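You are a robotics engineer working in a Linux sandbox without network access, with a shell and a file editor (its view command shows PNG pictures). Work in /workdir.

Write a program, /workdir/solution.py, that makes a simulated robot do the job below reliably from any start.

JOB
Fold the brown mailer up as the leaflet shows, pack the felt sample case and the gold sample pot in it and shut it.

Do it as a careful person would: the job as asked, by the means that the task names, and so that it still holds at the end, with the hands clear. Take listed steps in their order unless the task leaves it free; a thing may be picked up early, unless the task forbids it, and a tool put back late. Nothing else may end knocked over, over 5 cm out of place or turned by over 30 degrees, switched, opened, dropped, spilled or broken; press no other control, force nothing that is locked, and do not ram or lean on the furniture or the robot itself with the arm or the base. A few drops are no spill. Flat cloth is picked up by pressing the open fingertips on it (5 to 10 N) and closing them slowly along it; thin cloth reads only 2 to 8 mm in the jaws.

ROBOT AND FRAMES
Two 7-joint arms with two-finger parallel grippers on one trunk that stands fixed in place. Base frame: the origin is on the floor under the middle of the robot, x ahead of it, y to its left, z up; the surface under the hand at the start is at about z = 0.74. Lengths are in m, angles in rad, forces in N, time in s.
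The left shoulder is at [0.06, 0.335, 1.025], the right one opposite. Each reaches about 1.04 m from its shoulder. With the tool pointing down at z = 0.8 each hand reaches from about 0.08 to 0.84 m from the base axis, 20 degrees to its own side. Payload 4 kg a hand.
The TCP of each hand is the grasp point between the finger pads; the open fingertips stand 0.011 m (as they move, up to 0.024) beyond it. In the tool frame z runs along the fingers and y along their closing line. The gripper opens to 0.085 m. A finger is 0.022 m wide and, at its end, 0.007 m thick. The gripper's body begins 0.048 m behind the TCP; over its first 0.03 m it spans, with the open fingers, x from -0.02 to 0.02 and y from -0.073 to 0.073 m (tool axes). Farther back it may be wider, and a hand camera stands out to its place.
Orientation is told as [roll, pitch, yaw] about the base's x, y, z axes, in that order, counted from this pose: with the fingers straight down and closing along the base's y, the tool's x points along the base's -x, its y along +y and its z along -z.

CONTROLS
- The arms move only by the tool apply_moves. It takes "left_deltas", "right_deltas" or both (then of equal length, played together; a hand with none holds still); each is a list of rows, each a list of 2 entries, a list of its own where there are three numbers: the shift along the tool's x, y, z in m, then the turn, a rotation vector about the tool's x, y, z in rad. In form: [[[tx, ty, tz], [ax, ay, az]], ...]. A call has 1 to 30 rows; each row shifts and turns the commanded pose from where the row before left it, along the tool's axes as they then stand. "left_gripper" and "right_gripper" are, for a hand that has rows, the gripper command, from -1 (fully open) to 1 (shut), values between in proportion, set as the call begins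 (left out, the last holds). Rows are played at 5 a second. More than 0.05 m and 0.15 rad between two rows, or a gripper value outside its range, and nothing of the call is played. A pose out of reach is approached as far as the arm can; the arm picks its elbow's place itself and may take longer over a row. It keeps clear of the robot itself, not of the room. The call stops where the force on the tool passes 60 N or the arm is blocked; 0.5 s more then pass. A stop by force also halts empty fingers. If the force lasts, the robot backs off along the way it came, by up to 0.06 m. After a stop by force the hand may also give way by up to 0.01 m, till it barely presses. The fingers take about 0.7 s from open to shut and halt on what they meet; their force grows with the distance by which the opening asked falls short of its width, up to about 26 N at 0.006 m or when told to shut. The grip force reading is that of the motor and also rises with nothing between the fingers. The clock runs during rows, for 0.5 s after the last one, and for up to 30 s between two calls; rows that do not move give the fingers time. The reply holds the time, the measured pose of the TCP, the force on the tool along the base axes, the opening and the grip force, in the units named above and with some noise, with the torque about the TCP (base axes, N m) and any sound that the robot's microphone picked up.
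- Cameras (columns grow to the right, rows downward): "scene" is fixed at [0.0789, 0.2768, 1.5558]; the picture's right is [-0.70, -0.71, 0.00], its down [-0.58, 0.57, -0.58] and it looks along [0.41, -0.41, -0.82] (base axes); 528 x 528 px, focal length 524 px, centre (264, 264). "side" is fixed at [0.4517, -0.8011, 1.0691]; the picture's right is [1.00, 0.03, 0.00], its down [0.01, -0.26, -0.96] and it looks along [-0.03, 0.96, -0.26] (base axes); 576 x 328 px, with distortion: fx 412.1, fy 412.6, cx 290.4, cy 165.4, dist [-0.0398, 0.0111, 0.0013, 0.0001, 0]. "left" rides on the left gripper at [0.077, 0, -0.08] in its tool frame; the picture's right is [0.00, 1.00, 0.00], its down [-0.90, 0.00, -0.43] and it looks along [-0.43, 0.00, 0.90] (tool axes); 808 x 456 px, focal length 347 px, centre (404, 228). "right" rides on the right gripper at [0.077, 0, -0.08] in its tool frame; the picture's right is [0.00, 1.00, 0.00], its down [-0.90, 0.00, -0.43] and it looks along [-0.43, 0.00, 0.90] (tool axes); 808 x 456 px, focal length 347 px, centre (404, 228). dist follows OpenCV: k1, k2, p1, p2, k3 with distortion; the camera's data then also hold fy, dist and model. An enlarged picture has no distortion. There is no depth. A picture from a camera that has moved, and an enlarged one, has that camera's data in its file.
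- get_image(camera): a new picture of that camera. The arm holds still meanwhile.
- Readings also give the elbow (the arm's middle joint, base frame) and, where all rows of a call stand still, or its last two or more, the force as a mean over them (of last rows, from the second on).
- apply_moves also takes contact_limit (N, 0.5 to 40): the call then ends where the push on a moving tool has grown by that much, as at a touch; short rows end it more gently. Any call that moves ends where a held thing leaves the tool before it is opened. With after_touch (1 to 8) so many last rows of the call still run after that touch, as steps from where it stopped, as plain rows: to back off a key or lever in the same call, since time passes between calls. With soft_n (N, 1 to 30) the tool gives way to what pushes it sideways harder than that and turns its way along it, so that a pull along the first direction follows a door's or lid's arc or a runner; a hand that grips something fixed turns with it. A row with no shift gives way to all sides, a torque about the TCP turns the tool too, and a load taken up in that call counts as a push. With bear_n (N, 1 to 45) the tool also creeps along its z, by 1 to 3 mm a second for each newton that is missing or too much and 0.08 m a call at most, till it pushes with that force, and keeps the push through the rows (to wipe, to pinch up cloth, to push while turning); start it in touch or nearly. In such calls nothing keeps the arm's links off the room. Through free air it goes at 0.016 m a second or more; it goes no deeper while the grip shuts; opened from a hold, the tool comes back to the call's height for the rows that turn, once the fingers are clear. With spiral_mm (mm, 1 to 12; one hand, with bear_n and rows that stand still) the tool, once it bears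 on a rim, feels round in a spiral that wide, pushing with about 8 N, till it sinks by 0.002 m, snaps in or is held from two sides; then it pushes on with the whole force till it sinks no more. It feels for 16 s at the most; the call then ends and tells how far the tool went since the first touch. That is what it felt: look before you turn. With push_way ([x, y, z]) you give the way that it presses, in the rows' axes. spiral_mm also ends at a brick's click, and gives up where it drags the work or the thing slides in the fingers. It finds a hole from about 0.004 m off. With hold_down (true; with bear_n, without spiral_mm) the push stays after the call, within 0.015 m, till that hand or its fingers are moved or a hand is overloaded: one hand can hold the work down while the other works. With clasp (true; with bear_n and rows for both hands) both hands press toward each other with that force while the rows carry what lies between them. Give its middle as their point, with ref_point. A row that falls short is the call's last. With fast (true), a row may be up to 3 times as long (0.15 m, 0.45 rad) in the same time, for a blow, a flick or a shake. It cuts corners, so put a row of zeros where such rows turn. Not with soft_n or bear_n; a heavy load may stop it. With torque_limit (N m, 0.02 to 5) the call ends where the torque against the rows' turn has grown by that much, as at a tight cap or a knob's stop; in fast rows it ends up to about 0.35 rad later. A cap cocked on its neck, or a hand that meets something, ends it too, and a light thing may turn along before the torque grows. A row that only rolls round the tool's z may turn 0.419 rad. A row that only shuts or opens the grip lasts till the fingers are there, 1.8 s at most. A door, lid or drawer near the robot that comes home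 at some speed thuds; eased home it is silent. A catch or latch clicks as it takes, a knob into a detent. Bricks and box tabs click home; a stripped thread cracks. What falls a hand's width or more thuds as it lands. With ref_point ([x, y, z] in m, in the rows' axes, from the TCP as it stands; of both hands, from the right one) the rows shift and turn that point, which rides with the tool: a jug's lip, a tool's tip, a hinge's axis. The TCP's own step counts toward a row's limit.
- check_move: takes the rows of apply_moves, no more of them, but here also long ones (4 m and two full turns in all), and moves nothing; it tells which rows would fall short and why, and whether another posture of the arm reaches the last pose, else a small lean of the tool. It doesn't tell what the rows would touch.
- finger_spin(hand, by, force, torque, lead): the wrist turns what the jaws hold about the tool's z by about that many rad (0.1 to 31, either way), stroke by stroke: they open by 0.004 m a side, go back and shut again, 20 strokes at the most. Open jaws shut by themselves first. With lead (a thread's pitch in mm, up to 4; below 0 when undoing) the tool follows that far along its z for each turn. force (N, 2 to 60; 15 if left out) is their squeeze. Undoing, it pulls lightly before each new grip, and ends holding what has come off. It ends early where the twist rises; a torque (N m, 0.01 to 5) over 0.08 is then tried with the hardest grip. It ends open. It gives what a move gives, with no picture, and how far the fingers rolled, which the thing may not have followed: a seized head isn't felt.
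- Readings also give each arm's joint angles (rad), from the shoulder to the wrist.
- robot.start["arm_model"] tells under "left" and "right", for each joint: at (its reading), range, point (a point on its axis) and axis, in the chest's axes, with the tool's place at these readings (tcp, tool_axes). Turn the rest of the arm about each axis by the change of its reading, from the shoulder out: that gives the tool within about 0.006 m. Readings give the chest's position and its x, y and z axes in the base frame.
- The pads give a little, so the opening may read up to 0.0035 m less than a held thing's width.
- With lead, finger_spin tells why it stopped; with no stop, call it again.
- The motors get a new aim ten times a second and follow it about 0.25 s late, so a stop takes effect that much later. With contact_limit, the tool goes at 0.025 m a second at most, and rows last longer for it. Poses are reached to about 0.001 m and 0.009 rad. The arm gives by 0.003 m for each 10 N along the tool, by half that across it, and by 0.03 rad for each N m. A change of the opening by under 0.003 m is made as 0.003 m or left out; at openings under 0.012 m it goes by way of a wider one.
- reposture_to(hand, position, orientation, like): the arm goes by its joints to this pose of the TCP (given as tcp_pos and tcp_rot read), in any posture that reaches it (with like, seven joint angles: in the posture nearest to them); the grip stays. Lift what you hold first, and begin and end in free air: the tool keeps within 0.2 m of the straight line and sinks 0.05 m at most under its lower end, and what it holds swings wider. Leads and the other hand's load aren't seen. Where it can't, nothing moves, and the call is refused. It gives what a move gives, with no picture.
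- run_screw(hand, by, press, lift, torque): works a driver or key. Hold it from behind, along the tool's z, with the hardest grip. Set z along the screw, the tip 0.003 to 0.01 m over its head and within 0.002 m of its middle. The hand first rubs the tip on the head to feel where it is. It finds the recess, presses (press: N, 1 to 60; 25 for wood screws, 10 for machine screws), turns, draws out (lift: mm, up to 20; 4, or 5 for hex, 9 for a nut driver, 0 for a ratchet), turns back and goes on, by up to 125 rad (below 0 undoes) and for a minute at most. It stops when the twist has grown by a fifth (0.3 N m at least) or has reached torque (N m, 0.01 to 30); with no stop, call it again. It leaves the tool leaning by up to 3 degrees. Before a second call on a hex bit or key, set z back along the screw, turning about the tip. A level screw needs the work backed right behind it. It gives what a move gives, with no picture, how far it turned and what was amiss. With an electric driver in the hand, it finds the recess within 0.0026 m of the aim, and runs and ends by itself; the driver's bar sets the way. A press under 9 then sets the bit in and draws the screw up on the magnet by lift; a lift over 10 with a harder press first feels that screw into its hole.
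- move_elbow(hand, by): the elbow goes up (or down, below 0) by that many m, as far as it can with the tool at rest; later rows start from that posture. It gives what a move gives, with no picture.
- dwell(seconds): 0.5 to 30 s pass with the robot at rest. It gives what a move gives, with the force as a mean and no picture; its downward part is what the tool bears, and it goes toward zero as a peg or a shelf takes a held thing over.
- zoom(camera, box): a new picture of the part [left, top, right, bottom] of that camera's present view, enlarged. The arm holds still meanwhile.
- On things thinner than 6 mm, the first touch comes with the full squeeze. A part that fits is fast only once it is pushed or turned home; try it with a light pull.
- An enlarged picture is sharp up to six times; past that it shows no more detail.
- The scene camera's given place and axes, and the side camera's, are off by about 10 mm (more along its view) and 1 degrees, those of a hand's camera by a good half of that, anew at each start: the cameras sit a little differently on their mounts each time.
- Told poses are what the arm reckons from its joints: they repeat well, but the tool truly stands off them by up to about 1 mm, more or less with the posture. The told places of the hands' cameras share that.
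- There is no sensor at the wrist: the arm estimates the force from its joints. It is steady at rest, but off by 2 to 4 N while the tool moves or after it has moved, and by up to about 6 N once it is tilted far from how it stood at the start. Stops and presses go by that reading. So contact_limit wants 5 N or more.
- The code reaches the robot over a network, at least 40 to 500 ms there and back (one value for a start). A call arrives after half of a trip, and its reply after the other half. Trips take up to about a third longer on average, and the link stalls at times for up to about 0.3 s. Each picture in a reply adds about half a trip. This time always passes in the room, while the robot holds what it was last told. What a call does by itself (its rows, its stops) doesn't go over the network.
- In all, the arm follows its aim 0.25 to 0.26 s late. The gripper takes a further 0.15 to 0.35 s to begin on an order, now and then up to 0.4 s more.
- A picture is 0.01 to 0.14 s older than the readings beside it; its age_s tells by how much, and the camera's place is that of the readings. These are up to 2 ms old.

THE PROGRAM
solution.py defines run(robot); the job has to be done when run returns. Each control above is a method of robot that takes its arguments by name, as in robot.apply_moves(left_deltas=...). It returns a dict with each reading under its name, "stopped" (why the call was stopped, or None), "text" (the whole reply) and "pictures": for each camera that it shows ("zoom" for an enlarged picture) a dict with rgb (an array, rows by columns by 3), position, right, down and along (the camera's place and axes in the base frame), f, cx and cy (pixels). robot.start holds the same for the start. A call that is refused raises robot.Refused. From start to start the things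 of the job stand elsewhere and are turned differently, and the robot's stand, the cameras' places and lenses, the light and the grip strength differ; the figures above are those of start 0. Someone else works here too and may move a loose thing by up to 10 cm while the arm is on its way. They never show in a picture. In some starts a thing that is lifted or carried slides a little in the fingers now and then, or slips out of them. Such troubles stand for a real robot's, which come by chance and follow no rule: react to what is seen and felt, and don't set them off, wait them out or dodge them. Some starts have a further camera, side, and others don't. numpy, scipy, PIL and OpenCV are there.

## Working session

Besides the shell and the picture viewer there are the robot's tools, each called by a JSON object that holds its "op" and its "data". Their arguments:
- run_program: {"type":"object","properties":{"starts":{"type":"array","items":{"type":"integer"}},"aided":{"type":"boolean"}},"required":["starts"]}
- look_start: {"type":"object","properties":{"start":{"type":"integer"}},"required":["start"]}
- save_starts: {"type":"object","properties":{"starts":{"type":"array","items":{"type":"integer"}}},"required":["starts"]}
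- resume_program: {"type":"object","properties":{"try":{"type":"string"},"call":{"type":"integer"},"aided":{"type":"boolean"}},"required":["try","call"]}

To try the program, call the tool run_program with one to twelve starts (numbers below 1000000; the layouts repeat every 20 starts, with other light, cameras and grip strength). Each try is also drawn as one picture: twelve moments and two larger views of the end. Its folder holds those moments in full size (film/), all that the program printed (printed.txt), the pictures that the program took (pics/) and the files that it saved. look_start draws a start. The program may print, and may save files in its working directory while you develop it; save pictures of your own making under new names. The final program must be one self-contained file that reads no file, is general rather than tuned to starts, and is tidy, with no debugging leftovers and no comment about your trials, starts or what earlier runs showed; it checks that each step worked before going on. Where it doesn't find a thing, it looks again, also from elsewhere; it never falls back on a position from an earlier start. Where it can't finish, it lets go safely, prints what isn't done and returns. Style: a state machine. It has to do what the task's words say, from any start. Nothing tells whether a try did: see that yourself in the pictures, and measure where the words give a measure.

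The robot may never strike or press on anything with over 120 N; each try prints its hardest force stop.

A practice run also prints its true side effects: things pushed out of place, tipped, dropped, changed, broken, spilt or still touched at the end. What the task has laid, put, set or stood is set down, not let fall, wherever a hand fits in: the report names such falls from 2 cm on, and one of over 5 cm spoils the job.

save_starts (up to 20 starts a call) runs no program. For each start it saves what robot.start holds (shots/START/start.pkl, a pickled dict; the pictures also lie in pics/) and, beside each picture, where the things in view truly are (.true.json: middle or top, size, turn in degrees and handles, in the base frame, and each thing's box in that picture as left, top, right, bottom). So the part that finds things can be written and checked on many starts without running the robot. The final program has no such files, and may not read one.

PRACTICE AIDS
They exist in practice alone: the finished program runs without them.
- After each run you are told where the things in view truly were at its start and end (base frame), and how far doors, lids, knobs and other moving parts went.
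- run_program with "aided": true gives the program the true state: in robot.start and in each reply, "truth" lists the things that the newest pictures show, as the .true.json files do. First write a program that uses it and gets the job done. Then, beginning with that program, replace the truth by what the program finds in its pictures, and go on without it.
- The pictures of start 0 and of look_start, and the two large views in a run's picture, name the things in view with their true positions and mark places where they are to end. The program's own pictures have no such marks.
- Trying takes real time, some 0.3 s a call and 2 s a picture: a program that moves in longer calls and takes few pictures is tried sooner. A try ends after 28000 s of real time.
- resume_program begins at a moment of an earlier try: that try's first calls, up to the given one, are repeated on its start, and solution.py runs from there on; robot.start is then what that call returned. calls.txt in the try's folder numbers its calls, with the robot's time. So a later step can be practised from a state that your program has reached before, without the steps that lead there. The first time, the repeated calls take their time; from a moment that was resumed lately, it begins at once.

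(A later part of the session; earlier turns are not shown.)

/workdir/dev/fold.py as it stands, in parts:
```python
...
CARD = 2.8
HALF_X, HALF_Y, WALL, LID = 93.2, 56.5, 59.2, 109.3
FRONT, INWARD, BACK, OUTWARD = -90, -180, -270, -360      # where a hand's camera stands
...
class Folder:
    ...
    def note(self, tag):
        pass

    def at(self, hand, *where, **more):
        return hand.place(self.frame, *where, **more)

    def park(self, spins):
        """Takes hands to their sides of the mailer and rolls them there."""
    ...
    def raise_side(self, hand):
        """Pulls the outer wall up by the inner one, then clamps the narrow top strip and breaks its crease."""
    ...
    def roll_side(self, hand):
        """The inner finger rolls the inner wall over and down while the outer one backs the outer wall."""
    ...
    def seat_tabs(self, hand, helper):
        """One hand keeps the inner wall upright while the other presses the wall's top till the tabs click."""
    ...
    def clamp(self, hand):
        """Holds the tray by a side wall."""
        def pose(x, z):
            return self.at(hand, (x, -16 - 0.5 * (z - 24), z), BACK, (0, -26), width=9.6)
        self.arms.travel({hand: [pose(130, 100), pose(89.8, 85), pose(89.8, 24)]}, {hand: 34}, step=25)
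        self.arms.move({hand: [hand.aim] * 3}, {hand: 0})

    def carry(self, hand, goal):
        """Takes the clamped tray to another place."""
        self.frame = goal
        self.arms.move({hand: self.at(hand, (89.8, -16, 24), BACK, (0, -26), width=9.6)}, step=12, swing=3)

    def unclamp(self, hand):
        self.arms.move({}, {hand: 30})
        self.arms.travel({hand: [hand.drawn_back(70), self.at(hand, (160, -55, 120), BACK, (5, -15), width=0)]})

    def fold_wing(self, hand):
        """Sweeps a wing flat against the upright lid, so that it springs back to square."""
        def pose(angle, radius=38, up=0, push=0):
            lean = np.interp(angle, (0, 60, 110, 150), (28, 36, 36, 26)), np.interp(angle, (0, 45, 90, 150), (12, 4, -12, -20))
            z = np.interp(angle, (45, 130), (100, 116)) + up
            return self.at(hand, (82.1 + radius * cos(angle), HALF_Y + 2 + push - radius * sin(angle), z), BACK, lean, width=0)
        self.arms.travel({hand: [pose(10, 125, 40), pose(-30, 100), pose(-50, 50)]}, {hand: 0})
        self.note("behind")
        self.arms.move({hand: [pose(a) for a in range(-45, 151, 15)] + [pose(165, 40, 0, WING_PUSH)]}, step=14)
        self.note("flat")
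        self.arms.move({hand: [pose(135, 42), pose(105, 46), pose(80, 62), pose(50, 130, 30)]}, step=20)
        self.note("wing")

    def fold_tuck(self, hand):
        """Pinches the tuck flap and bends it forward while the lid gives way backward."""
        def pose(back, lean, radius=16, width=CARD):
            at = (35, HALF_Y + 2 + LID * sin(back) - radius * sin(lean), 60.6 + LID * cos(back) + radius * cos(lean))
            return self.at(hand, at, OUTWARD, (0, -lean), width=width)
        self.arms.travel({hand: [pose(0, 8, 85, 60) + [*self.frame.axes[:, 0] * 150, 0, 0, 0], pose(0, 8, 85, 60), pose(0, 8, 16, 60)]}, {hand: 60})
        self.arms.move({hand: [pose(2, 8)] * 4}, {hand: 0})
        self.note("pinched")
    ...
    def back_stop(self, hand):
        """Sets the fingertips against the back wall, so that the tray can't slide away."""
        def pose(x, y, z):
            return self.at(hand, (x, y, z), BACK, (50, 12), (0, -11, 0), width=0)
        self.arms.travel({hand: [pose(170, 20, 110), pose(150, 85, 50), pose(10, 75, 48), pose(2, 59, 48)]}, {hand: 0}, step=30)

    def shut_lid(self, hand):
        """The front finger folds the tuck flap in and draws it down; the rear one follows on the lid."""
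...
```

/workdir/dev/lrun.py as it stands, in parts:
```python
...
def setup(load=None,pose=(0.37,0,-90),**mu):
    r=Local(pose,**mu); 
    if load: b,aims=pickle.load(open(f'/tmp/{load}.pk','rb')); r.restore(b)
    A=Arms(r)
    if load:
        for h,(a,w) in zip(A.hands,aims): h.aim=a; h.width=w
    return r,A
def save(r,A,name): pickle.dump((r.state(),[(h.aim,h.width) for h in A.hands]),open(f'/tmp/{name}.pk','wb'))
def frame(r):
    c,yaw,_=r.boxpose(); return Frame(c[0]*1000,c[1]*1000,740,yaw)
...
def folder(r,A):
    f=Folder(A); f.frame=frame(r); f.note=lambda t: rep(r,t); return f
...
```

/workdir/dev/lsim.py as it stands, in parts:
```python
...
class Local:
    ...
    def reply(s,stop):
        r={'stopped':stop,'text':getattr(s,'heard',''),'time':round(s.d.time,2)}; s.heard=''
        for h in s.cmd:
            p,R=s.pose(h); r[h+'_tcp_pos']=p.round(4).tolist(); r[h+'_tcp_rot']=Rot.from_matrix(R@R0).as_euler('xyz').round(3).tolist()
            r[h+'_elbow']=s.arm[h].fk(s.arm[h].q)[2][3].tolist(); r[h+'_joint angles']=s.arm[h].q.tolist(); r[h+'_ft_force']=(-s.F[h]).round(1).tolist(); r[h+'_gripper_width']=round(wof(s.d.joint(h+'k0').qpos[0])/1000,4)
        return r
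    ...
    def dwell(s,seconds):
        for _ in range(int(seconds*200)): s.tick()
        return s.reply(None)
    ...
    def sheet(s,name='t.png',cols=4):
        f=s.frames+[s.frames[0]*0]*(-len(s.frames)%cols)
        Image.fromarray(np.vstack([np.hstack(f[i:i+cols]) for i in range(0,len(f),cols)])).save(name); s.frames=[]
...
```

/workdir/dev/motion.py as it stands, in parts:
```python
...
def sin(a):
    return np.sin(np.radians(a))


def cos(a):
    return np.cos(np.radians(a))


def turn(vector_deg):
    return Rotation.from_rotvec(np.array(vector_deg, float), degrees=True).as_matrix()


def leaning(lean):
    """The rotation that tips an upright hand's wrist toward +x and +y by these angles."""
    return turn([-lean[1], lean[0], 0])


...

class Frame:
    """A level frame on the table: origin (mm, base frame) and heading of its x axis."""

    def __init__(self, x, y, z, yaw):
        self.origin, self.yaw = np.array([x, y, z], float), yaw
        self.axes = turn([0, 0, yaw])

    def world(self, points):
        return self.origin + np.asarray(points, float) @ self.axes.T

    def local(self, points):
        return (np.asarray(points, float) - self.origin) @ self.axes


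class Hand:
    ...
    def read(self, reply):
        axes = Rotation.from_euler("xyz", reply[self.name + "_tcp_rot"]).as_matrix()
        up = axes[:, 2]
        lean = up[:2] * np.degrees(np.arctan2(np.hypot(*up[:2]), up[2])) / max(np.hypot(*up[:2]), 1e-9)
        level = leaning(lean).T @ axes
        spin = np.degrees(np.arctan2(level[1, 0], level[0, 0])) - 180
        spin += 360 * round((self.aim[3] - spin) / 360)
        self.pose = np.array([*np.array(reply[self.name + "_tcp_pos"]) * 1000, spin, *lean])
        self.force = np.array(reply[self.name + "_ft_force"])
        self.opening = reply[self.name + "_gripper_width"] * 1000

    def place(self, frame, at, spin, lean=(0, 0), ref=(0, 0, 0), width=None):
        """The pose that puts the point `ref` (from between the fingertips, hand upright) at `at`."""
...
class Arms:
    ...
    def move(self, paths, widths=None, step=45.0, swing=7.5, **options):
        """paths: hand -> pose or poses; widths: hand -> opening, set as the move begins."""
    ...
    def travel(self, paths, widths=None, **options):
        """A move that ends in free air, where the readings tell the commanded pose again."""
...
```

```bash
cd /workdir && cat runs/034_start14/printed.txt | cut -c1-220 | head -40; ls runs/034_start14
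```

```text
frame [469.5 -16.3 -97.3]
lifted    #6 t314 [0.47, -0.017, 0.741] -97.0 0 back88 front88 lbe67 lfe76 lin62 rbe90 rfe90 rin98 rout90 rtop81 L[-2,12,17]w86e[2,7,7] R[-3,-4,32]w0e[0,-1,0] E84
pinched   #11 t321 [0.47, -0.017, 0.741] -97.0 0 back88 front88 lbe67 lfe76 lin72 lout5 ltop12 rbe90 rfe90 rin98 rout90 rtop81 L[2,1,1]w3e[0,-1,0] R[-4,-3,31]w0e[0,0,0] E126
raised    #13 t324 [0.47, -0.016, 0.742] -97.0 0 back86 front87 lfe89 lin-13 lout88 ltop-4 rbe90 rfe90 rin98 rout90 rtop81 L[2,2,-8]w3e[1,0,-3] R[-4,-3,33]w0e[1,1,0] E130
  # 15 stopped in row 5 (left hand): the held thing left the tool; the commanded pose is now the measured one
regrip    #18 t331 [0.47, -0.016, 0.741] -97.0 0 back87 front88 lbe90 lfe90 lin-4 lout90 rbe90 rfe90 rin98 rout90 rtop81 L[2,1,2]w3e[1,0,0] R[-4,-3,31]w0e[0,0,0] E130
bent      #20 t334 [0.47, -0.016, 0.741] -97.0 0 back87 front88 lbe74 lfe76 lin8 lout19 ltop74 rbe90 rfe90 rin98 rout90 rtop81 L[2,3,6]w3e[0,1,1] R[-4,-3,31]w0e[0,0,0] E11
roll      #24 t342 [0.47, -0.016, 0.741] -97.0 0 back86 front88 lfe77 lin9 lout23 ltop38 rbe90 rfe90 rin98 rout90 rtop81 L[0,2,0]w48e[0,0,-1] R[-4,-3,32]w0e[0,0,0] E181
roll      #26 t343 [0.47, -0.016, 0.741] -97.0 0 back86 front88 lbe75 lfe77 lin22 lout24 ltop54 rbe90 rfe90 rin98 rout90 rtop81 L[0,1,0]w48e[0,0,0] R[-4,-3,31]w0e[0,0,0] E177
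roll      #28 t346 [0.47, -0.016, 0.741] -97.0 0 back86 front87 lbe79 lfe81 lin31 lout36 ltop64 rbe90 rfe90 rin98 rout90 rtop81 L[0,2,1]w48e[0,0,-1] R[-4,-3,31]w0e[0,0,0] E171
roll      #30 t348 [0.47, -0.016, 0.741] -97.0 0 back86 front87 lbe86 lfe86 lin34 lout64 ltop68 rbe90 rfe90 rin98 rout90 rtop81 L[2,2,1]w48e[0,1,-1] R[-4,-3,32]w0e[0,0,0] E166
roll      #32 t349 [0.47, -0.016, 0.741] -97.0 0 back86 front87 lbe88 lfe89 lin33 lout82 ltop66 rbe90 rfe90 rin98 rout90 rtop81 L[-1,3,2]w48e[0,1,0] R[-4,-3,31]w0e[0,0,0] E155
roll      #34 t351 [0.47, -0.016, 0.741] -97.0 0 back87 front87 lbe90 lfe90 lin37 lout90 ltop73 rbe90 rfe90 rin98 rout90 rtop81 L[-1,1,3]w42e[0,1,-1] R[-4,-3,31]w0e[0,0,0] E128
roll      #36 t353 [0.47, -0.016, 0.741] -97.0 0 back87 front87 lbe89 lfe89 lin40 lout89 ltop96 rbe90 rfe90 rin98 rout90 rtop81 L[-1,0,2]w36e[0,0,0] R[-3,-2,30]w0e[0,0,0] E87
roll      #38 t354 [0.47, -0.016, 0.741] -97.0 0 back87 front88 lbe89 lfe89 lin53 lout89 ltop98 rbe90 rfe90 rin98 rout90 rtop81 L[0,0,3]w33e[0,1,0] R[-3,-2,30]w0e[0,0,0] E56
roll      #40 t356 [0.47, -0.016, 0.741] -97.0 0 back87 front88 lbe89 lfe89 lin63 lout89 ltop98 rbe90 rfe90 rin98 rout90 rtop81 L[-1,2,-1]w24e[0,0,0] R[-4,-3,30]w0e[0,0,0] E59
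roll      #42 t357 [0.47, -0.015, 0.741] -97.0 0 back87 front88 lbe89 lfe89 lin92 lout89 ltop77 rbe90 rfe90 rin98 rout90 rtop81 L[-1,-1,0]w16e[0,-1,0] R[-4,-3,31]w0e[0,0,0] E65
shut      #44 t359 [0.47, -0.015, 0.741] -97.0 0 back87 front87 lbe90 lfe90 lin108 lout90 ltop72 rbe90 rfe90 rin98 rout90 rtop81 L[0,2,3]w9e[0,1,0] R[-4,-3,30]w0e[0,0,0] E65
  # 49 heard: click, click
press     #51 t368 [0.469, -0.016, 0.747] -98.0 4 back89 front89 lbe90 lfe90 lin88 lout90 ltop91 rin98 rtop81 tuck4 L[2,1,0]w14e[0,1,-1] R[-6,-2,22]w0e[2,3,0] E66
shut      #53 t370 [0.47, -0.016, 0.742] -97.0 1 back89 front89 lbe90 lfe90 lin86 lout90 ltop95 rin98 rtop81 tuck4 L[2,5,0]w10e[0,1,0] R[-7,-9,29]w0e[2,0,0] E67
open      #55 t372 [0.47, -0.015, 0.748] -97.0 4 back89 front89 lbe90 lfe90 lin86 lout90 ltop95 rin98 rtop81 tuck4 L[2,3,-1]w14e[0,1,-1] R[-4,-3,27]w0e[3,4,0] E67
free      #64 t383 [0.471, -0.017, 0.741] -97.0 0 back89 front89 ltop93 rbe90 rfe90 rin98 rout90 rtop81 tuck4 L[-1,0,1]w30e[-1,0,0] R[0,-1,-1]w0e[-1,0,-1] E133
frame [471.  -16.7 -96.8]
frame [465.4 -54.5 -89.7]
behind    #72 t400 [0.465, -0.055, 0.742] -90.0 0 back89 front89 lbe90 lfe90 lin87 lout90 ltop93 rbe90 rtop81 L[1,1,1]w10e[0,0,0] R[-1,-2,1]w0e[0,0,-1] E133
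flat      #74 t404 [0.47, -0.053, 0.744] -88.0 1 front89 lbe90 lfe90 lin87 lout90 ltop93 lid-14 rbe90 rin99 rwing172 rtop80 tuck4 L[4,1,0]w10e[2,2,0] R[-3,-1,1]w0e[-3,1,-2] E9
wing      #76 t407 [0.466, -0.055, 0.742] -89.0 0 back89 front89 lbe90 lfe90 lin87 lout90 ltop93 rfe90 rwing92 rtop80 L[0,0,0]w10e[0,0,0] R[-1,-1,0]w0e[0,0,0] E12
frame [466.4 -53.7 -89.6]
behind    #83 t419 [0.466, -0.054, 0.742] -90.0 0 back89 front89 lbe90 ltop92 rbe90 rfe90 rin100 rwing92 rout90 rtop80 L[1,1,0]w0e[-1,0,0] R[0,0,0]w10e[-1,1,-1] E163
flat      #85 t424 [0.471, -0.056, 0.744] -92.0 1 front90 lbe90 lwing172 ltop91 lid-14 rbe90 rfe90 rin100 rwing92 rout90 rtop80 tuck4 L[-4,2,-1]w0e[-3,0,0] R[2,-5,2]w10e[1,0,-1] E132
wing      #87 t427 [0.466, -0.054, 0.742] -90.0 0 back89 front90 lfe90 lwing92 ltop91 rbe90 rfe90 rin100 rwing92 rout90 rtop80 L[0,2,1]w0e[-1,0,0] R[-1,-2,0]w10e[0,1,-1] E213
frame [466.6 -54.3 -89.6]
pinched   #96 t442 [0.467, -0.054, 0.742] -89.0 0 back89 front90 lbe90 lfe90 lin89 lwing92 lout90 ltop92 rwing92 rtop79 tuck9 L[1,1,0]w10e[-1,-1,0] R[-1,-1,-1]w3e[0,1,-1] E213
  # 97 right hand out of reach, approached as far as the arm can: row 9 (row 9: the arm would meet the other arm; short by 0.004 m and 0.052 rad)
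TROUBLE the right hand does not reach
trouble   #98 t445 [0.468, -0.053, 0.742] -89.0 0 back85 front90 lbe90 lfe90 lin89 lwing92 lout90 ltop92 lid-20 rwing92 rtop79 tuck80 L[4,1,0]w10e[0,0,0] R[0,0,6]w3e[0,0,0] E32
calls.txt
film
film.png
pics
printed.txt
s1.png
sheet.png
solution.py
```

View /workdir/runs/034_start14/film.png

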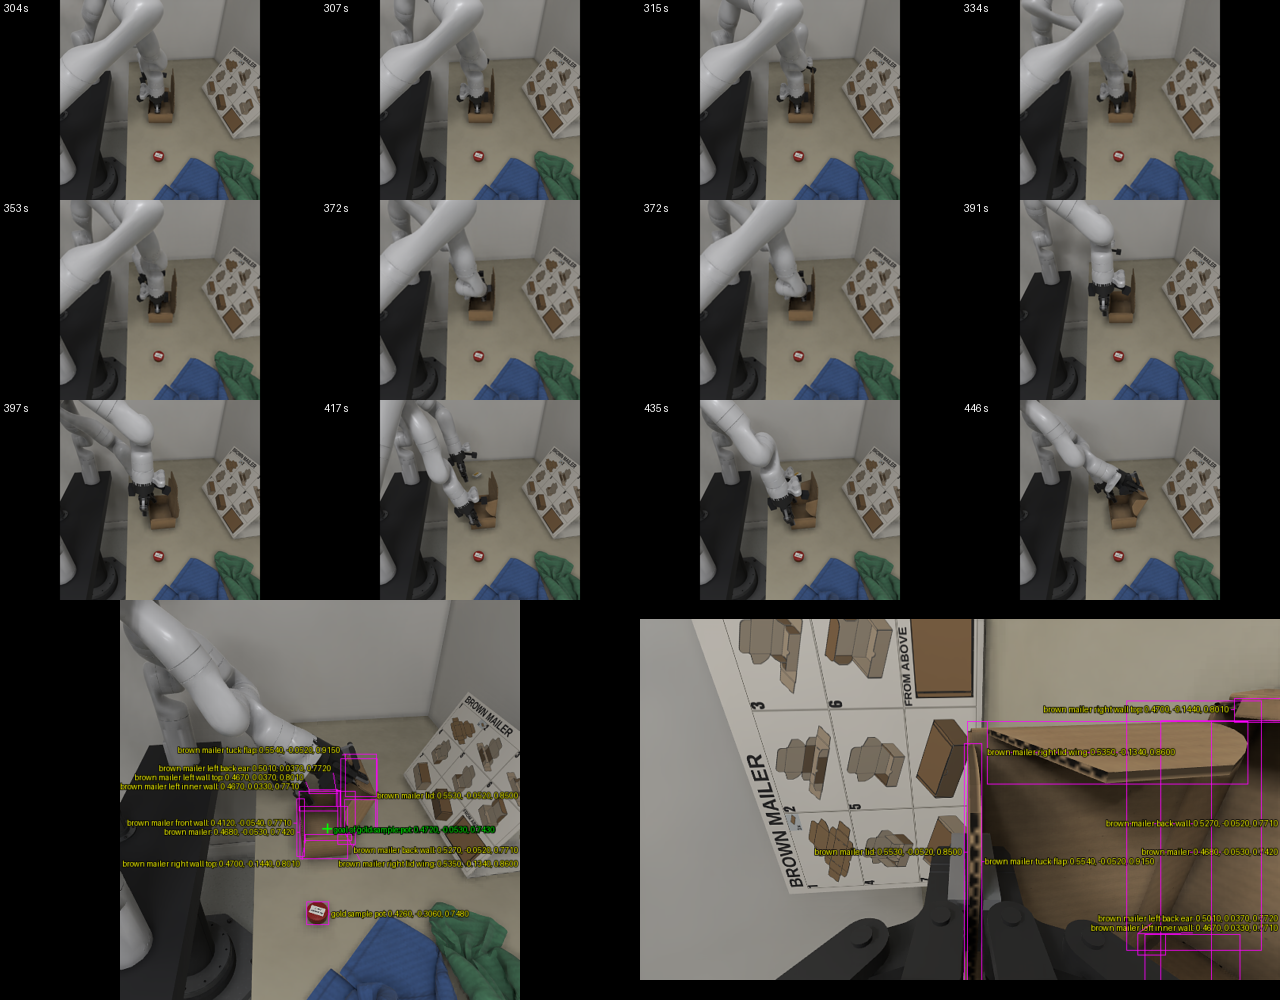

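```bash
cd /workdir && cat dev/lrun.py dev/l5.py dev/l6.py; cat /tmp/flt; sed -n 1,200p dev/lsim.py | cut -c1-240 | grep -n "case\|pot\|def \|class " 
```

```text
import sys,os,pickle,time; sys.path.insert(0,'dev')
from lsim import *
from motion import *
def setup(load=None,pose=(0.37,0,-90),**mu):
    r=Local(pose,**mu); 
    if load: b,aims=pickle.load(open(f'/tmp/{load}.pk','rb')); r.restore(b)
    A=Arms(r)
    if load:
        for h,(a,w) in zip(A.hands,aims): h.aim=a; h.width=w
    return r,A
def save(r,A,name): pickle.dump((r.state(),[(h.aim,h.width) for h in A.hands]),open(f'/tmp/{name}.pk','wb'))
def frame(r):
    c,yaw,_=r.boxpose(); return Frame(c[0]*1000,c[1]*1000,740,yaw)
def rep(r,tag,snap=True):
    c,yaw,t=r.boxpose()
    print(f'{tag:10s} t{r.d.time:.0f} box',(c*1000).round().astype(int),round(yaw,1),round(t,1),' '.join(f'{k}{a:.0f}' for k,a in r.angles().items() if abs(a)>2),'|',' '.join(f"{k.replace('right_','R').replace('left_','L')}={f:.0f}" for k,f in r.log.items() if f>0.2),*[f'!{k}={v:.0f}' for k,v in r.kin.items()],r.missq if any('miss' in k for k in r.kin) else ''); r.log={}; r.kin={}
    if snap: r.snap(tag)
exec(open('dev/fold.py').read())
def folder(r,A):
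    f=Folder(A); f.frame=frame(r); f.note=lambda t: rep(r,t); return f
exec(open('dev/seq.py').read())
from lrun import *
r,A=setup('p4'); L,R=A.hands; f=folder(r,A)
r.views=[(40,25)]; r.kw=dict(scale=1100,at=(0,20,120)); loc=lambda:frame(r)
try:
    f.park({R:BACK}); f.frame=loc(); f.clamp(L); f.note('clamp'); f.fold_wing(R)
    f.clamp(R); f.unclamp(L); f.note('clamp'); f.fold_wing(L); f.unclamp(R); f.clamp(L)
    f.park({R:OUTWARD}); save(r,A,'p5'); f.fold_tuck(R); save(r,A,'p6')
finally: r.sheet(cols=6)
from lrun import *
r,A=setup('p6'); L,R=A.hands; f=folder(r,A)
r.views=[(90,3)]; r.kw=dict(scale=1300,at=(0,10,110)); loc=lambda:frame(r)
try:
    A.travel({R:f.at(R,(150,-20,260),OUTWARD)}); f.unclamp(L); f.back_stop(L); f.note('stop'); f.shut_lid(R); save(r,A,'p7')
finally: r.sheet(cols=5)
sed -E 's/ [lr](fe|be|out|top|in)(8[89]|9[012])//g' | cut -c1-300
8:def mx(p): return [(-x,y) for x,y in p]
9:def my(p): return [(x,-y) for x,y in p]
10:def rect(x0,x1,y0,y1): return [(x0,y0),(x1,y0),(x1,y1),(x0,y1)]
26:def v(a): return ' '.join(f'{x/1000:.6f}' for x in np.ravel(a))
27:def build(mu):
29:    def mesh(pts):
31:    def slab(o): return mesh([(x,y,z) for x,y in o for z in(-T/2,T/2)])
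32:    def body(n):
37:    def prism(yz,hx,k=1): return mesh([(x,k*y,z) for y,z in yz for x in(-hx,hx)])
38:    def cyl(r,z0,z1): return mesh([(r*np.cos(a),r*np.sin(a),z) for a in np.arange(12)*np.pi/6 for z in(z0,z1)])
39:    def cub(x0,x1,y,z0,z1): return mesh([(x,yy,z) for x in(x0,x1) for yy in(-y,y) for z in(z0,z1)])
58:    items=f'<body name="case" pos="0.5 0.4 0.7485"><freejoint name="case"/><geom name="case" type="box" size=".029 .021 .0085" mass="0.03" conaffinity="7"/></body><body name="pot" pos="0.5 -0.4 0.7485"><freejoint name="pot"/><geom name="pot
64:def qof(w): return np.arctan2(37,44)-np.arcsin((37-(85.4-w)/2)/57.49)
65:def wof(q): return 85.4-2*(37-57.49*np.sin(np.arctan2(37,44)-q))
66:class Refused(Exception): pass
67:class Local:
69:    def __init__(s,pose=(0.45,0,-90),**mu):
86:    def state(s): return pickle.dumps((s.d,s.m.qpos_spring.copy(),s.acc,s.cmd,s.aim,s.grip,s.gw,s.latched,s.arm))
87:    def restore(s,b):
89:    def pose(s,h): return s.d.xpos[s.bid[h]].copy(),s.d.xmat[s.bid[h]].reshape(3,3).copy()
90:    def tick(s):
116:    def put(s,**ang):
119:    def angles(s): return dict(zip(NAMES,np.degrees(s.d.qpos[s.qa])))
120:    def boxpose(s):
122:    def reply(s,stop):
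128:    def move_elbow(s,hand,by):
132:    def reposture_to(s,hand,position,orientation,like):
135:    def dwell(s,seconds):
138:    def apply_moves(s,left_deltas=None,right_deltas=None,left_gripper=None,right_gripper=None,contact_limit=None,bear_n=None,hold_down=None,push_way=None):
175:    def draw(s,az,el,size=(420,340),scale=1100,at=(0,20,70)):
192:            col=np.array((120,150,230) if nm.startswith('left') else (120,210,130) if nm.startswith('right') else (230,60,60) if nm in('pot','case') else (225,170,110))*(1.15 if 'pad' in nm else 1)
```

```bash
cd /workdir && python3 - <<'E'
import json,glob
for s in range(20):
    T={}
    for f in glob.glob(f'shots/{s}/**/*.true.json',recursive=True):
        for t in json.load(open(f))['things']: T[t['name']]=t
    o=[]
    for k in('brown mailer','felt sample case','gold sample pot'):
        t=T.get(k); o.append('%s %s'%([round(v*1000) for v in t['centre'][:2]],round(t['yaw'])) if t else None)
    print(s,*o,[k for k in T if not k.startswith('brown') and 'sample' not in k], T.get('felt sample case',{}).get('size'))
E
cat dev/ik.py | cut -c1-220
```

```text
0 [378, -91] -81 [473, 232] 121 [528, -282] -175 [] [0.058, 0.042, 0.017]
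1 [432, 22] -53 [640, 287] 163 [531, -240] -29 [] [0.058, 0.042, 0.017]
2 [383, 50] -116 [542, 289] 125 [633, -182] 118 [] [0.058, 0.042, 0.017]
3 [463, 6] -63 [538, 293] -128 [429, -277] 36 [] [0.058, 0.042, 0.017]
4 [415, -25] -116 [686, 257] 133 [534, -290] 17 [] [0.058, 0.042, 0.017]
5 [488, 148] -151 [475, 422] -62 [529, -218] -106 [] [0.058, 0.042, 0.017]
6 [371, -69] -55 [435, 228] -68 [605, -263] -4 [] [0.058, 0.042, 0.017]
7 [355, -41] -76 [427, 255] 10 [643, -227] -121 [] [0.058, 0.042, 0.017]
8 [408, -25] -69 [363, 251] -87 [288, -275] 13 ['mailer leaflet'] [0.058, 0.042, 0.017]
9 [500, 41] -124 [378, 260] -16 [423, -209] -97 [] [0.058, 0.042, 0.017]
10 [403, -23] -57 [456, 281] -84 [414, -253] -86 [] [0.058, 0.042, 0.017]
11 [409, 33] -64 [542, 312] -83 [489, -285] 68 [] [0.058, 0.042, 0.017]
12 [422, -26] -71 [457, 210] -44 [309, -205] 91 [] [0.058, 0.042, 0.017]
13 [432, 33] -78 [355, 298] -63 [470, -259] -22 [] [0.058, 0.042, 0.017]
14 [466, -18] -97 [491, 345] 49 [426, -306] 153 [] [0.058, 0.042, 0.017]
15 [425, -57] 8 [584, 262] -128 [338, -278] -19 [] [0.058, 0.042, 0.017]
16 [357, -49] -80 [481, 205] -21 [504, -346] 149 [] [0.058, 0.042, 0.017]
17 [455, -51] -60 [433, 269] -105 [542, -315] 82 [] [0.058, 0.042, 0.017]
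18 [368, 25] -118 [583, 209] -159 [372, -242] -160 ['mailer leaflet'] [0.058, 0.042, 0.017]
19 [463, 68] -67 [516, 362] 41 [634, -88] 35 [] [0.058, 0.042, 0.017]
import numpy as np,pickle
from scipy.spatial.transform import Rotation as Rot
AM=pickle.load(open('/workdir/shots/0/start.pkl','rb'))['arm_model']
def rod(a,t):
    K=np.array([[0,-a[2],a[1]],[a[2],0,-a[0]],[-a[1],a[0],0]]); return np.eye(3)+np.sin(t)*K+(1-np.cos(t))*K@K
class Arm:
    def __init__(s,h):
        m=AM[h]; s.at=np.array(m['at']); s.q=s.at.copy(); s.rng=np.array(m['range']); s.pt=np.array(m['point'])+[0,0,1.025]; s.ax=np.array(m['axis']); s.ax/=np.linalg.norm(s.ax,axis=1)[:,None]
        s.tcp=np.array(m['tcp'])+[0,0,1.025]; s.R=Rot.from_matrix(np.array(m['tool_axes'])).as_matrix()
    def fk(s,q):
        R=np.eye(3);t=np.zeros(3);P=[];A=[]
        for i in range(7):
            P.append(R@s.pt[i]+t);A.append(R@s.ax[i]); r=rod(s.ax[i],q[i]-s.at[i]); t=t+R@(s.pt[i]-r@s.pt[i]); R=R@r
        return R@s.tcp+t,R@s.R,np.array(P),np.array(A)
    def follow(s,p,R,n=6,k0=0.1):
        for k in range(n):
            c,C,P,A=s.fk(s.q); J=np.vstack([np.cross(A,c-P).T,0.3*A.T]); e=np.r_[p-c,0.3*Rot.from_matrix(R@C.T).as_rotvec()]
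            lo,hi=s.q-s.rng[:,0],s.rng[:,1]-s.q
            g=np.maximum(0.45-lo,0)-np.maximum(0.45-hi,0)
            W=np.ones(7)
            for _ in range(2):
                Jw=J*W; Ji=Jw.T@np.linalg.inv(Jw@Jw.T+1e-5*np.eye(6)); dq=W*(Ji@e+(np.eye(7)-Ji@Jw)@g*k0*(k>0 or 0)*(s.moving if k else 0))
                W[(s.q+dq<s.rng[:,0])|(s.q+dq>s.rng[:,1])]=0
            if k==0: s.moving=min(1.2,np.linalg.norm(e)/0.01)
            s.q=np.clip(s.q+np.clip(dq,-.2,.2),*s.rng.T)
        c,C,P,A=s.fk(s.q); s.P=P
        return np.linalg.norm(p-c)+0.3*Rot.from_matrix(R@C.T).magnitude()
    def swivel(s,d):
        c,C,P,A=s.fk(s.q); J=np.vstack([np.cross(A,c-P).T,0.3*A.T]); n=np.linalg.svd(J)[2][-1]
        v=np.cross(A[:3],P[3]-P[:3]).T@n[:3]; q=s.q.copy()
        s.q=s.q+n*0.03*np.sign(v@d); r=s.rng; s.rng=r*[[2,2]]; s.rng[3]=[-1,4]; s.follow(c,C,3,0); s.rng=r
        if (s.q<r[:,0]).any() or (s.q>r[:,1]).any() or (s.P[3]-P[3])@d<=0: s.q=q; s.P=P; return False
        return True
```

```bash
cd /workdir && python3 - <<'E'
s=open('dev/motion.py').read()
s=s.replace('''class Frame:
''','''def spin_and_lean(axes):
    """Splits a rotation into a turn about the vertical and a lean (degrees)."""
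    up = axes[:, 2]
    lean = up[:2] * np.degrees(np.arctan2(np.hypot(*up[:2]), up[2])) / max(np.hypot(*up[:2]), 1e-9)
    level = leaning(lean).T @ axes
    return np.degrees(np.arctan2(level[1, 0], level[0, 0])), lean


class Frame:
''',1)
s=s.replace('''        axes = Rotation.from_euler("xyz", reply[self.name + "_tcp_rot"]).as_matrix()
        up = axes[:, 2]
        lean = up[:2] * np.degrees(np.arctan2(np.hypot(*up[:2]), up[2])) / max(np.hypot(*up[:2]), 1e-9)
        level = leaning(lean).T @ axes
        spin = np.degrees(np.arctan2(level[1, 0], level[0, 0])) - 180
        spin += 360 * round((self.aim[3] - spin) / 360)
''','''        spin, lean = spin_and_lean(Rotation.from_euler("xyz", reply[self.name + "_tcp_rot"]).as_matrix())
        spin += 360 * round((self.aim[3] - spin + 180) / 360) - 180
''')
open('dev/motion.py','w').write(s)
s=open('dev/fold.py').read()
s=s.replace('''            at = (35, HALF_Y + 2 + LID * sin(back) - radius * sin(lean), 60.6 + LID * cos(back) + radius * cos(lean))
            return self.at(hand, at, OUTWARD, (0, -lean), width=width)
''','''            at = (35, HALF_Y + 2 + LID * sin(back) - radius * sin(lean), 60.6 + LID * cos(back) + radius * cos(lean))
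            spin, aslant = spin_and_lean(leaning((0, -lean)) @ leaning((12, 0)))
            return self.at(hand, at, OUTWARD + spin, aslant, width=width)
''')
s=s.replace('''    def fold_wing(self, hand):''','''    def pick(self, hand, thing, size):
        """Grips a thing across the x axis of its frame and lifts it a little; tells whether it holds."""
        def pose(z):
            return hand.place(thing, (0, 0, z), FRONT, (0, -6), width=size)
        self.arms.travel({hand: [pose(110), pose(40), pose(GRIP_Z)]}, {hand: 76})
        self.arms.move({hand: [hand.aim] * 4}, {hand: 0})
        self.arms.move({hand: pose(25)}, step=10)
        return abs(hand.opening - size) < 4

    def set_in(self, hand, spot, spin, size):
        """Carries the held thing over the side wall and sets it on the tray's floor."""
        def pose(x, y, z):
            return self.at(hand, (x, y, z), spin, turn([0, 0, spin - FRONT])[:2, :2] @ [0, -6], width=size)
        self.arms.travel({hand: [pose(205, -25, 35), pose(160, -15, 84), pose(*spot, 84)]}, step=30)
        self.note("above")
        self.arms.move({hand: pose(*spot, CARD + GRIP_Z + 8)}, step=20)
        self.arms.move({hand: pose(*spot, CARD + GRIP_Z - 4)}, step=3, contact_limit=6)
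        self.note("down")
        self.arms.move({hand: [hand.aim] * 3}, {hand: size + 8})
        self.arms.travel({hand: [pose(*spot, 30), pose(*spot, 90), pose(160, -40, 120)]}, step=20)
        self.note("packed")

    def fold_wing(self, hand):''')
s+='GRIP_Z = 5\n'
open('dev/fold.py','w').write(s)
E
sed -n 58p dev/lsim.py; sed -n 120,174p dev/lsim.py | cut -c1-260
```

```text
    items=f'<body name="case" pos="0.5 0.4 0.7485"><freejoint name="case"/><geom name="case" type="box" size=".029 .021 .0085" mass="0.03" conaffinity="7"/></body><body name="pot" pos="0.5 -0.4 0.7485"><freejoint name="pot"/><geom name="pot" type="cylinder" size=".022 .0085" mass="0.03" conaffinity="7"/></body>'
    def boxpose(s):
        R=s.d.xmat[1].reshape(3,3); return s.d.xpos[1].copy(),np.degrees(np.arctan2(R[1,0],R[0,0])),np.degrees(np.arccos(min(1,R[2,2])))
    def reply(s,stop):
        r={'stopped':stop,'text':getattr(s,'heard',''),'time':round(s.d.time,2)}; s.heard=''
        for h in s.cmd:
            p,R=s.pose(h); r[h+'_tcp_pos']=p.round(4).tolist(); r[h+'_tcp_rot']=Rot.from_matrix(R@R0).as_euler('xyz').round(3).tolist()
            r[h+'_elbow']=s.arm[h].fk(s.arm[h].q)[2][3].tolist(); r[h+'_joint angles']=s.arm[h].q.tolist(); r[h+'_ft_force']=(-s.F[h]).round(1).tolist(); r[h+'_gripper_width']=round(wof(s.d.joint(h+'k0').qpos[0])/1000,4)
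        return r
    def move_elbow(s,hand,by):
        A=s.arm[hand]; A.follow(*s.cmd[hand]); z=A.P[3][2]
        while (A.P[3][2]-z)/by<1 and A.swivel(np.array([0,0,np.sign(by)])): pass
        return s.dwell(1)
    def reposture_to(s,hand,position,orientation,like):
        A=s.arm[hand]; A.q=np.array(like,float); A.follow(*s.cmd[hand],n=30,k0=0)
        return s.dwell(1)
    def dwell(s,seconds):
        for _ in range(int(seconds*200)): s.tick()
        return s.reply(None)
    def apply_moves(s,left_deltas=None,right_deltas=None,left_gripper=None,right_gripper=None,contact_limit=None,bear_n=None,hold_down=None,push_way=None):
        rows={h:r for h,r in(('left',left_deltas),('right',right_deltas)) if r}
        for h,g in(('left',left_gripper),('right',right_gripper)):
            if g is not None and h in rows: s.grip[h]=85.4*(1-g)/2-(4 if g>0.99 else 0); s.gd[h]=0.15
        F0={h:s.F[h].copy() for h in rows}; stop=None
        for i in range(len(next(iter(rows.values())))):
            a={}
            for h,r in rows.items():
                t,w=np.array(r[i][0]),np.array(r[i][1])
                if np.linalg.norm(t)>0.05 or np.linalg.norm(w)>(0.419 if np.linalg.norm([*t*10,*w[:2]])<1e-6 else 0.15): raise Refused('row too long')
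                p,R=s.cmd[h]; a[h]=(p,R@t,R,Rot.from_rotvec(w/40).as_matrix()); s.cmd[h]=(p+R@t,R@Rot.from_rotvec(w).as_matrix())
            for h in rows:
                A=s.arm[h]; e=A.follow(*s.cmd[h]); H=h[0].upper()
                for k,val,bad in(('miss',e*1000,2),('reach',np.linalg.norm(A.P[5]-A.P[1])*1000,715),('q6',abs(np.degrees(A.q[5])),110),('q7',abs(np.degrees(A.q[6])),168),('near',300-A.P[5][0]*1000,100),('min',300-np.linalg.norm(A.P[5]-A.P[1])*1000,45),('elb',m
                    if val>bad:
                        if k=='miss' and val>s.kin.get(H+k,0): s.missq=np.degrees(A.q).round()
                        s.kin[H+k]=max(s.kin.get(H+k,0),val)
            n=40 if not contact_limit else int(max(40,max(np.linalg.norm(x[1]) for x in a.values())/0.025*200))
            for k in range(1,n+1):
                for h,(p,t,R,dR) in a.items():
                    s.aim[h]=(p+t*k/n,s.aim[h][1]@dR if k<=40 else s.aim[h][1])
                s.tick()
                for h in rows:
                    Fc=s.F[h]-220*s.d.qvel[s.dof[h]:s.dof[h]+3]
                    if (contact_limit and k>10 and np.linalg.norm(Fc-F0[h])>contact_limit) or (np.linalg.norm(Fc)>60 and np.linalg.norm(s.d.qvel[s.dof[h]:s.dof[h]+3])<0.03): stop='contact' if contact_limit else 'force passed its limit'
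                if stop: break
            if stop:
                for h in rows: s.cmd[h]=s.pose(h)
            s.aim=dict(s.cmd)
            if stop: break
        if bear_n:
            for _ in range(300):
                for h in rows:
                    p,R=s.cmd[h]; u=R@np.array(push_way or [0,0,1.]); s.cmd[h]=s.aim[h]=(p+u*np.clip((bear_n-s.F[h]@u)*0.002,-.02,.02)*0.005,R)
                s.tick()
        for _ in range(100): s.tick()
        return s.reply(stop)
```

```bash
cd /workdir && cat >> dev/seq.py <<'E'
def thing_frame(hand,x,y,yaw,mid):
    """mid: wanted world spin"""
    yaw+=180*round((mid-(yaw-90))/180); return Frame(x,y,740,yaw)
def phase5(f,A,L,R,locate,case,pot):
    x,y,yaw=case(); T=thing_frame(L,x,y,yaw+90,-75)
    hover=L.place(T,(0,0,130),FRONT,(0,-6),width=42)
    A.travel({L:[np.r_[f.at(L,(215,-30,150),FRONT)[:3],L.aim[3],0,0],hover]})
    print('held',f.pick(L,T,42),L.opening); f.note('picked'); f.frame=locate(); f.set_in(L,(27,0),-110,42); f.park({L:BACK})
    x,y,yaw=pot(); T=Frame(x,y,740,-142)
    hover=R.place(T,(0,0,130),FRONT,(0,-6),width=44)
    A.travel({R:[np.r_[f.at(R,(215,-30,150),FRONT)[:3],R.aim[3],0,0],hover]})
    print('held',f.pick(R,T,44),R.opening); f.note('picked'); f.frame=locate(); f.set_in(R,(37,0),-142,44)
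E
cat > dev/l45.py <<'E'
from lrun import *
import json,glob
def truth(s):
    T={}
    for f in glob.glob(f'shots/{s}/**/*.true.json',recursive=True):
        for t in json.load(open(f))['things']: T[t['name']]=t
    return [(t['centre'][0]*1000,t['centre'][1]*1000,t['yaw']) for t in(T['felt sample case'],T['gold sample pot'])]
for s in map(int,sys.argv[1:]):
    r,A=setup('p4'); L,R=A.hands; f=folder(r,A); c,p=truth(s); print('start',s,c,p)
    for n,t in(('case',c),('pot',p)):
        r.d.joint(n).qpos[:]=[t[0]/1000,t[1]/1000,.7486,cos(t[2]/2),0,0,sin(t[2]/2)]
    r.views=[(40,35)]; r.kw=dict(scale=1100,at=(0,20,70)); loc=lambda:frame(r)
    try:
        f.park({R:BACK}); phase5(f,A,L,R,loc,lambda:c,lambda:p); f.park({R:BACK}); f.note('end'); save(r,A,'p45')
        print([frame(r).local(r.d.joint(n).qpos[:3]*1000).round() for n in('case','pot')])
    finally: r.sheet(cols=5)
E
time python3 dev/l45.py 14 17 4 5| bash /tmp/flt
```

```text
start 14 (491.0, 345.0, 49.0) (426.0, -306.0, 153.0)
held True 41.9
picked     t295 box [458 -54 741] -88.8 0.0 front84 back85 tuck15 | Lpad0:case=7 Lpad1:case=7 
above      t299 box [459 -53 741] -88.1 0.0 front84 back85 tuck15 | Lpad0:case=7 Lpad1:case=7 
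down       t302 box [460 -53 741] -87.6 0.0 front84 back85 tuck15 | Lpad0:case=7 Lpad1:case=7 
packed     t306 box [462 -52 741] -86.6 0.0 front84 back85 tuck15 | Lpad0:case=7 Lpad1:case=7 
held True 43.9
picked     t317 box [467 -48 741] -83.4 0.0 front84 back85 tuck15 | Rpad1:pot=7 Rpad0:pot=7 
above      t320 box [469 -47 741] -82.5 0.0 front84 back85 tuck15 | Rpad0:pot=7 Rpad1:pot=7 
down       t323 box [470 -46 741] -81.8 0.0 front84 back85 tuck15 | Rpad0:pot=7 Rpad1:pot=7 
packed     t327 box [471 -46 741] -81.3 0.0 front83 back85 tuck15 | Rpad0:pot=6 Rpad1:pot=6 
end        t329 box [471 -45 741] -81.0 0.0 front83 back85 tuck15 |  
[array([-26.,  -2.,  11.]), array([38., -4., 11.])]
start 17 (433.0, 269.0, -105.0) (542.0, -315.0, 82.0)
held True 41.9
picked     t295 box [458 -54 741] -88.9 0.0 front84 back85 tuck15 | Lpad0:case=7 Lpad1:case=7 
above      t298 box [459 -53 741] -88.2 0.0 front84 back85 tuck15 | Lpad0:case=7 Lpad1:case=7 
down       t301 box [460 -53 741] -87.7 0.0 front84 back85 tuck15 | Lpad0:case=7 Lpad1:case=7 
packed     t306 box [462 -52 741] -86.7 0.0 front84 back85 tuck15 | Lpad0:case=7 Lpad1:case=7 
held True 43.9
picked     t317 box [466 -49 741] -84.1 0.0 front84 back85 tuck15 | Rpad0:pot=7 Rpad1:pot=7 
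above      t320 box [467 -48 741] -83.4 0.0 front84 back85 tuck15 | Rpad0:pot=7 Rpad1:pot=7 
down       t322 box [468 -48 741] -82.8 0.0 front84 back85 tuck15 | Rpad0:pot=7 Rpad1:pot=7 
packed     t326 box [469 -47 741] -82.3 0.0 front83 back85 tuck15 | Rpad0:pot=7 Rpad1:pot=7 Rcoup1:front=0 
end        t329 box [469 -47 741] -82.0 0.0 front83 back85 tuck15 |  
[array([-26.,  -2.,  11.]), array([38., -3., 11.])]
start 4 (686.0, 257.0, 133.0) (534.0, -290.0, 17.0)
held True 41.9
picked     t293 box [457 -54 741] -89.2 0.0 front84 back85 tuck15 | Lpad0:case=7 Lpad1:case=7 
above      t298 box [459 -53 741] -88.2 0.0 front84 back85 tuck15 | Lpad0:case=7 Lpad1:case=7 
down       t301 box [460 -53 741] -87.7 0.0 front84 back85 tuck15 | Lpad0:case=7 Lpad1:case=7 
packed     t306 box [462 -52 741] -86.7 0.0 front84 back85 tuck15 | Lpad0:case=7 Lpad1:case=7 
held True 43.9
picked     t317 box [466 -49 741] -84.0 0.0 front84 back85 tuck15 | Rpad1:pot=7 Rpad0:pot=7 
above      t319 box [468 -48 741] -83.2 0.0 front84 back85 tuck15 | Rpad0:pot=7 Rpad1:pot=7 
down       t322 box [469 -47 741] -82.5 0.0 front84 back85 tuck15 | Rpad0:pot=7 Rpad1:pot=7 
packed     t326 box [469 -47 741] -82.1 0.0 front83 back85 tuck15 | Rpad0:pot=7 Rpad1:pot=7 
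end        t329 box [470 -46 741] -81.8 0.0 front83 back85 tuck15 |  
[array([-26.,  -2.,  11.]), array([38., -4., 11.])]
start 5 (475.0, 422.0, -62.0) (529.0, -218.0, -106.0)
held True 41.9
picked     t294 box [457 -54 741] -89.1 0.0 front84 back85 tuck15 | Lpad0:case=7 Lpad1:case=7 !Lelb=391 
above      t298 box [459 -53 741] -88.2 0.0 front84 back85 tuck15 | Lpad0:case=7 Lpad1:case=7 !Lelb=373 
down       t301 box [460 -53 741] -87.7 0.0 front84 back85 tuck15 | Lpad0:case=7 Lpad1:case=7 
packed     t306 box [462 -52 741] -86.7 0.0 front84 back85 tuck15 | Lpad0:case=7 Lpad1:case=7 
held True 43.9
picked     t317 box [467 -49 741] -83.0 0.0 front84 back83 tuck15 | Rpalm:rwing=1 Rpad0:pot=7 Rpad1:pot=7 
above      t319 box [462 -49 741] -86.1 0.0 front84 back87 tuck15 | Rpad0:pot=7 Rpad1:pot=7 Rcoup0:rwing=1 
down       t322 box [462 -48 741] -85.6 0.0 front84 back87 tuck15 | Rpad0:pot=7 Rpad1:pot=7 
packed     t326 box [463 -47 741] -85.0 0.0 front84 back87 tuck15 | Rpad0:pot=7 Rpad1:pot=7 
end        t329 box [464 -47 741] -84.7 0.0 front84 back87 tuck15 |  
[array([-26.,  -2.,  11.]), array([38.,  6., 11.])]
real	0m47.645s
user	0m47.247s
sys	0m0.217s
```

```bash
cd /workdir && cat > dev/t2.py <<'E'
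def trial(d,f,A,L,R):
    d.half=130; loc=d.frame; note=f.note; f.note=lambda t:None
    f.frame=loc(); f.raise_side(L); f.roll_side(L); f.seat_tabs(L,R); f.note=note
    d.half=150
    f.park({R:BACK}); f.frame=loc(); f.clamp(L); f.carry(L,Frame(465,-55,740,-90)); f.unclamp(L); f.frame=loc()
    phase5(f,A,L,R,loc,lambda:(491,345,49),lambda:(426,-306,153)); f.park({R:BACK}); d.sheet('s1.png')
    print({k:(v['centre'],v.get('yaw')) for k,v in d.T.items() if 'sample' in k})
    f.frame=loc(); f.clamp(L); f.frame=loc(); f.fold_wing(R)
    f.clamp(R); f.unclamp(L); f.frame=loc(); f.fold_wing(L); f.unclamp(R); f.clamp(L); f.frame=loc()
    f.park({R:OUTWARD}); f.fold_tuck(R); d.sheet('s2.png')
    A.travel({R:f.at(R,(150,-20,260),OUTWARD)}); f.unclamp(L); f.frame=loc(); f.back_stop(L); f.note('stop'); f.shut_lid(R)
    d.robot.dwell(seconds=5); f.note('later')
E
python3 dev/l5.py | bash /tmp/flt | tail -4; cat dev/motion.py dev/fold.py dev/seq.py dev/real.py dev/t2.py > solution.py
```

```text
wing       t315 box [455 -55 742] -90.2 0.1 front84 back81 tuck14 rwing90 lwing92 | Lpad1:lwing=2 Rpad0:rout=28 Rpad1:rin=24 Lpad0:lwing=2 
pinched    t327 box [455 -56 741] -90.4 0.0 front84 back88 tuck10 rwing90 lwing91 | Rpad0:rout=14 Rpad1:rin=13 Lpad1:lout=21 Lpad0:lin=18 Rpad1:tuck=11 Rpad0:tuck=11 
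tuck       t329 box [455 -56 742] -90.1 0.9 front84 back81 lid-19 tuck93 rwing90 lwing91 | Rpad0:tuck=11 Rpad1:tuck=17 Lpad1:lout=28 Lpad0:lin=27 
tuck rest  t333 box [455 -56 741] -90.4 0.0 front85 back87 lid-3 tuck45 rwing90 lwing91 | Rpad0:tuck=9 Rpad1:tuck=16 Lpad1:lout=15 Lpad0:lin=24 
```

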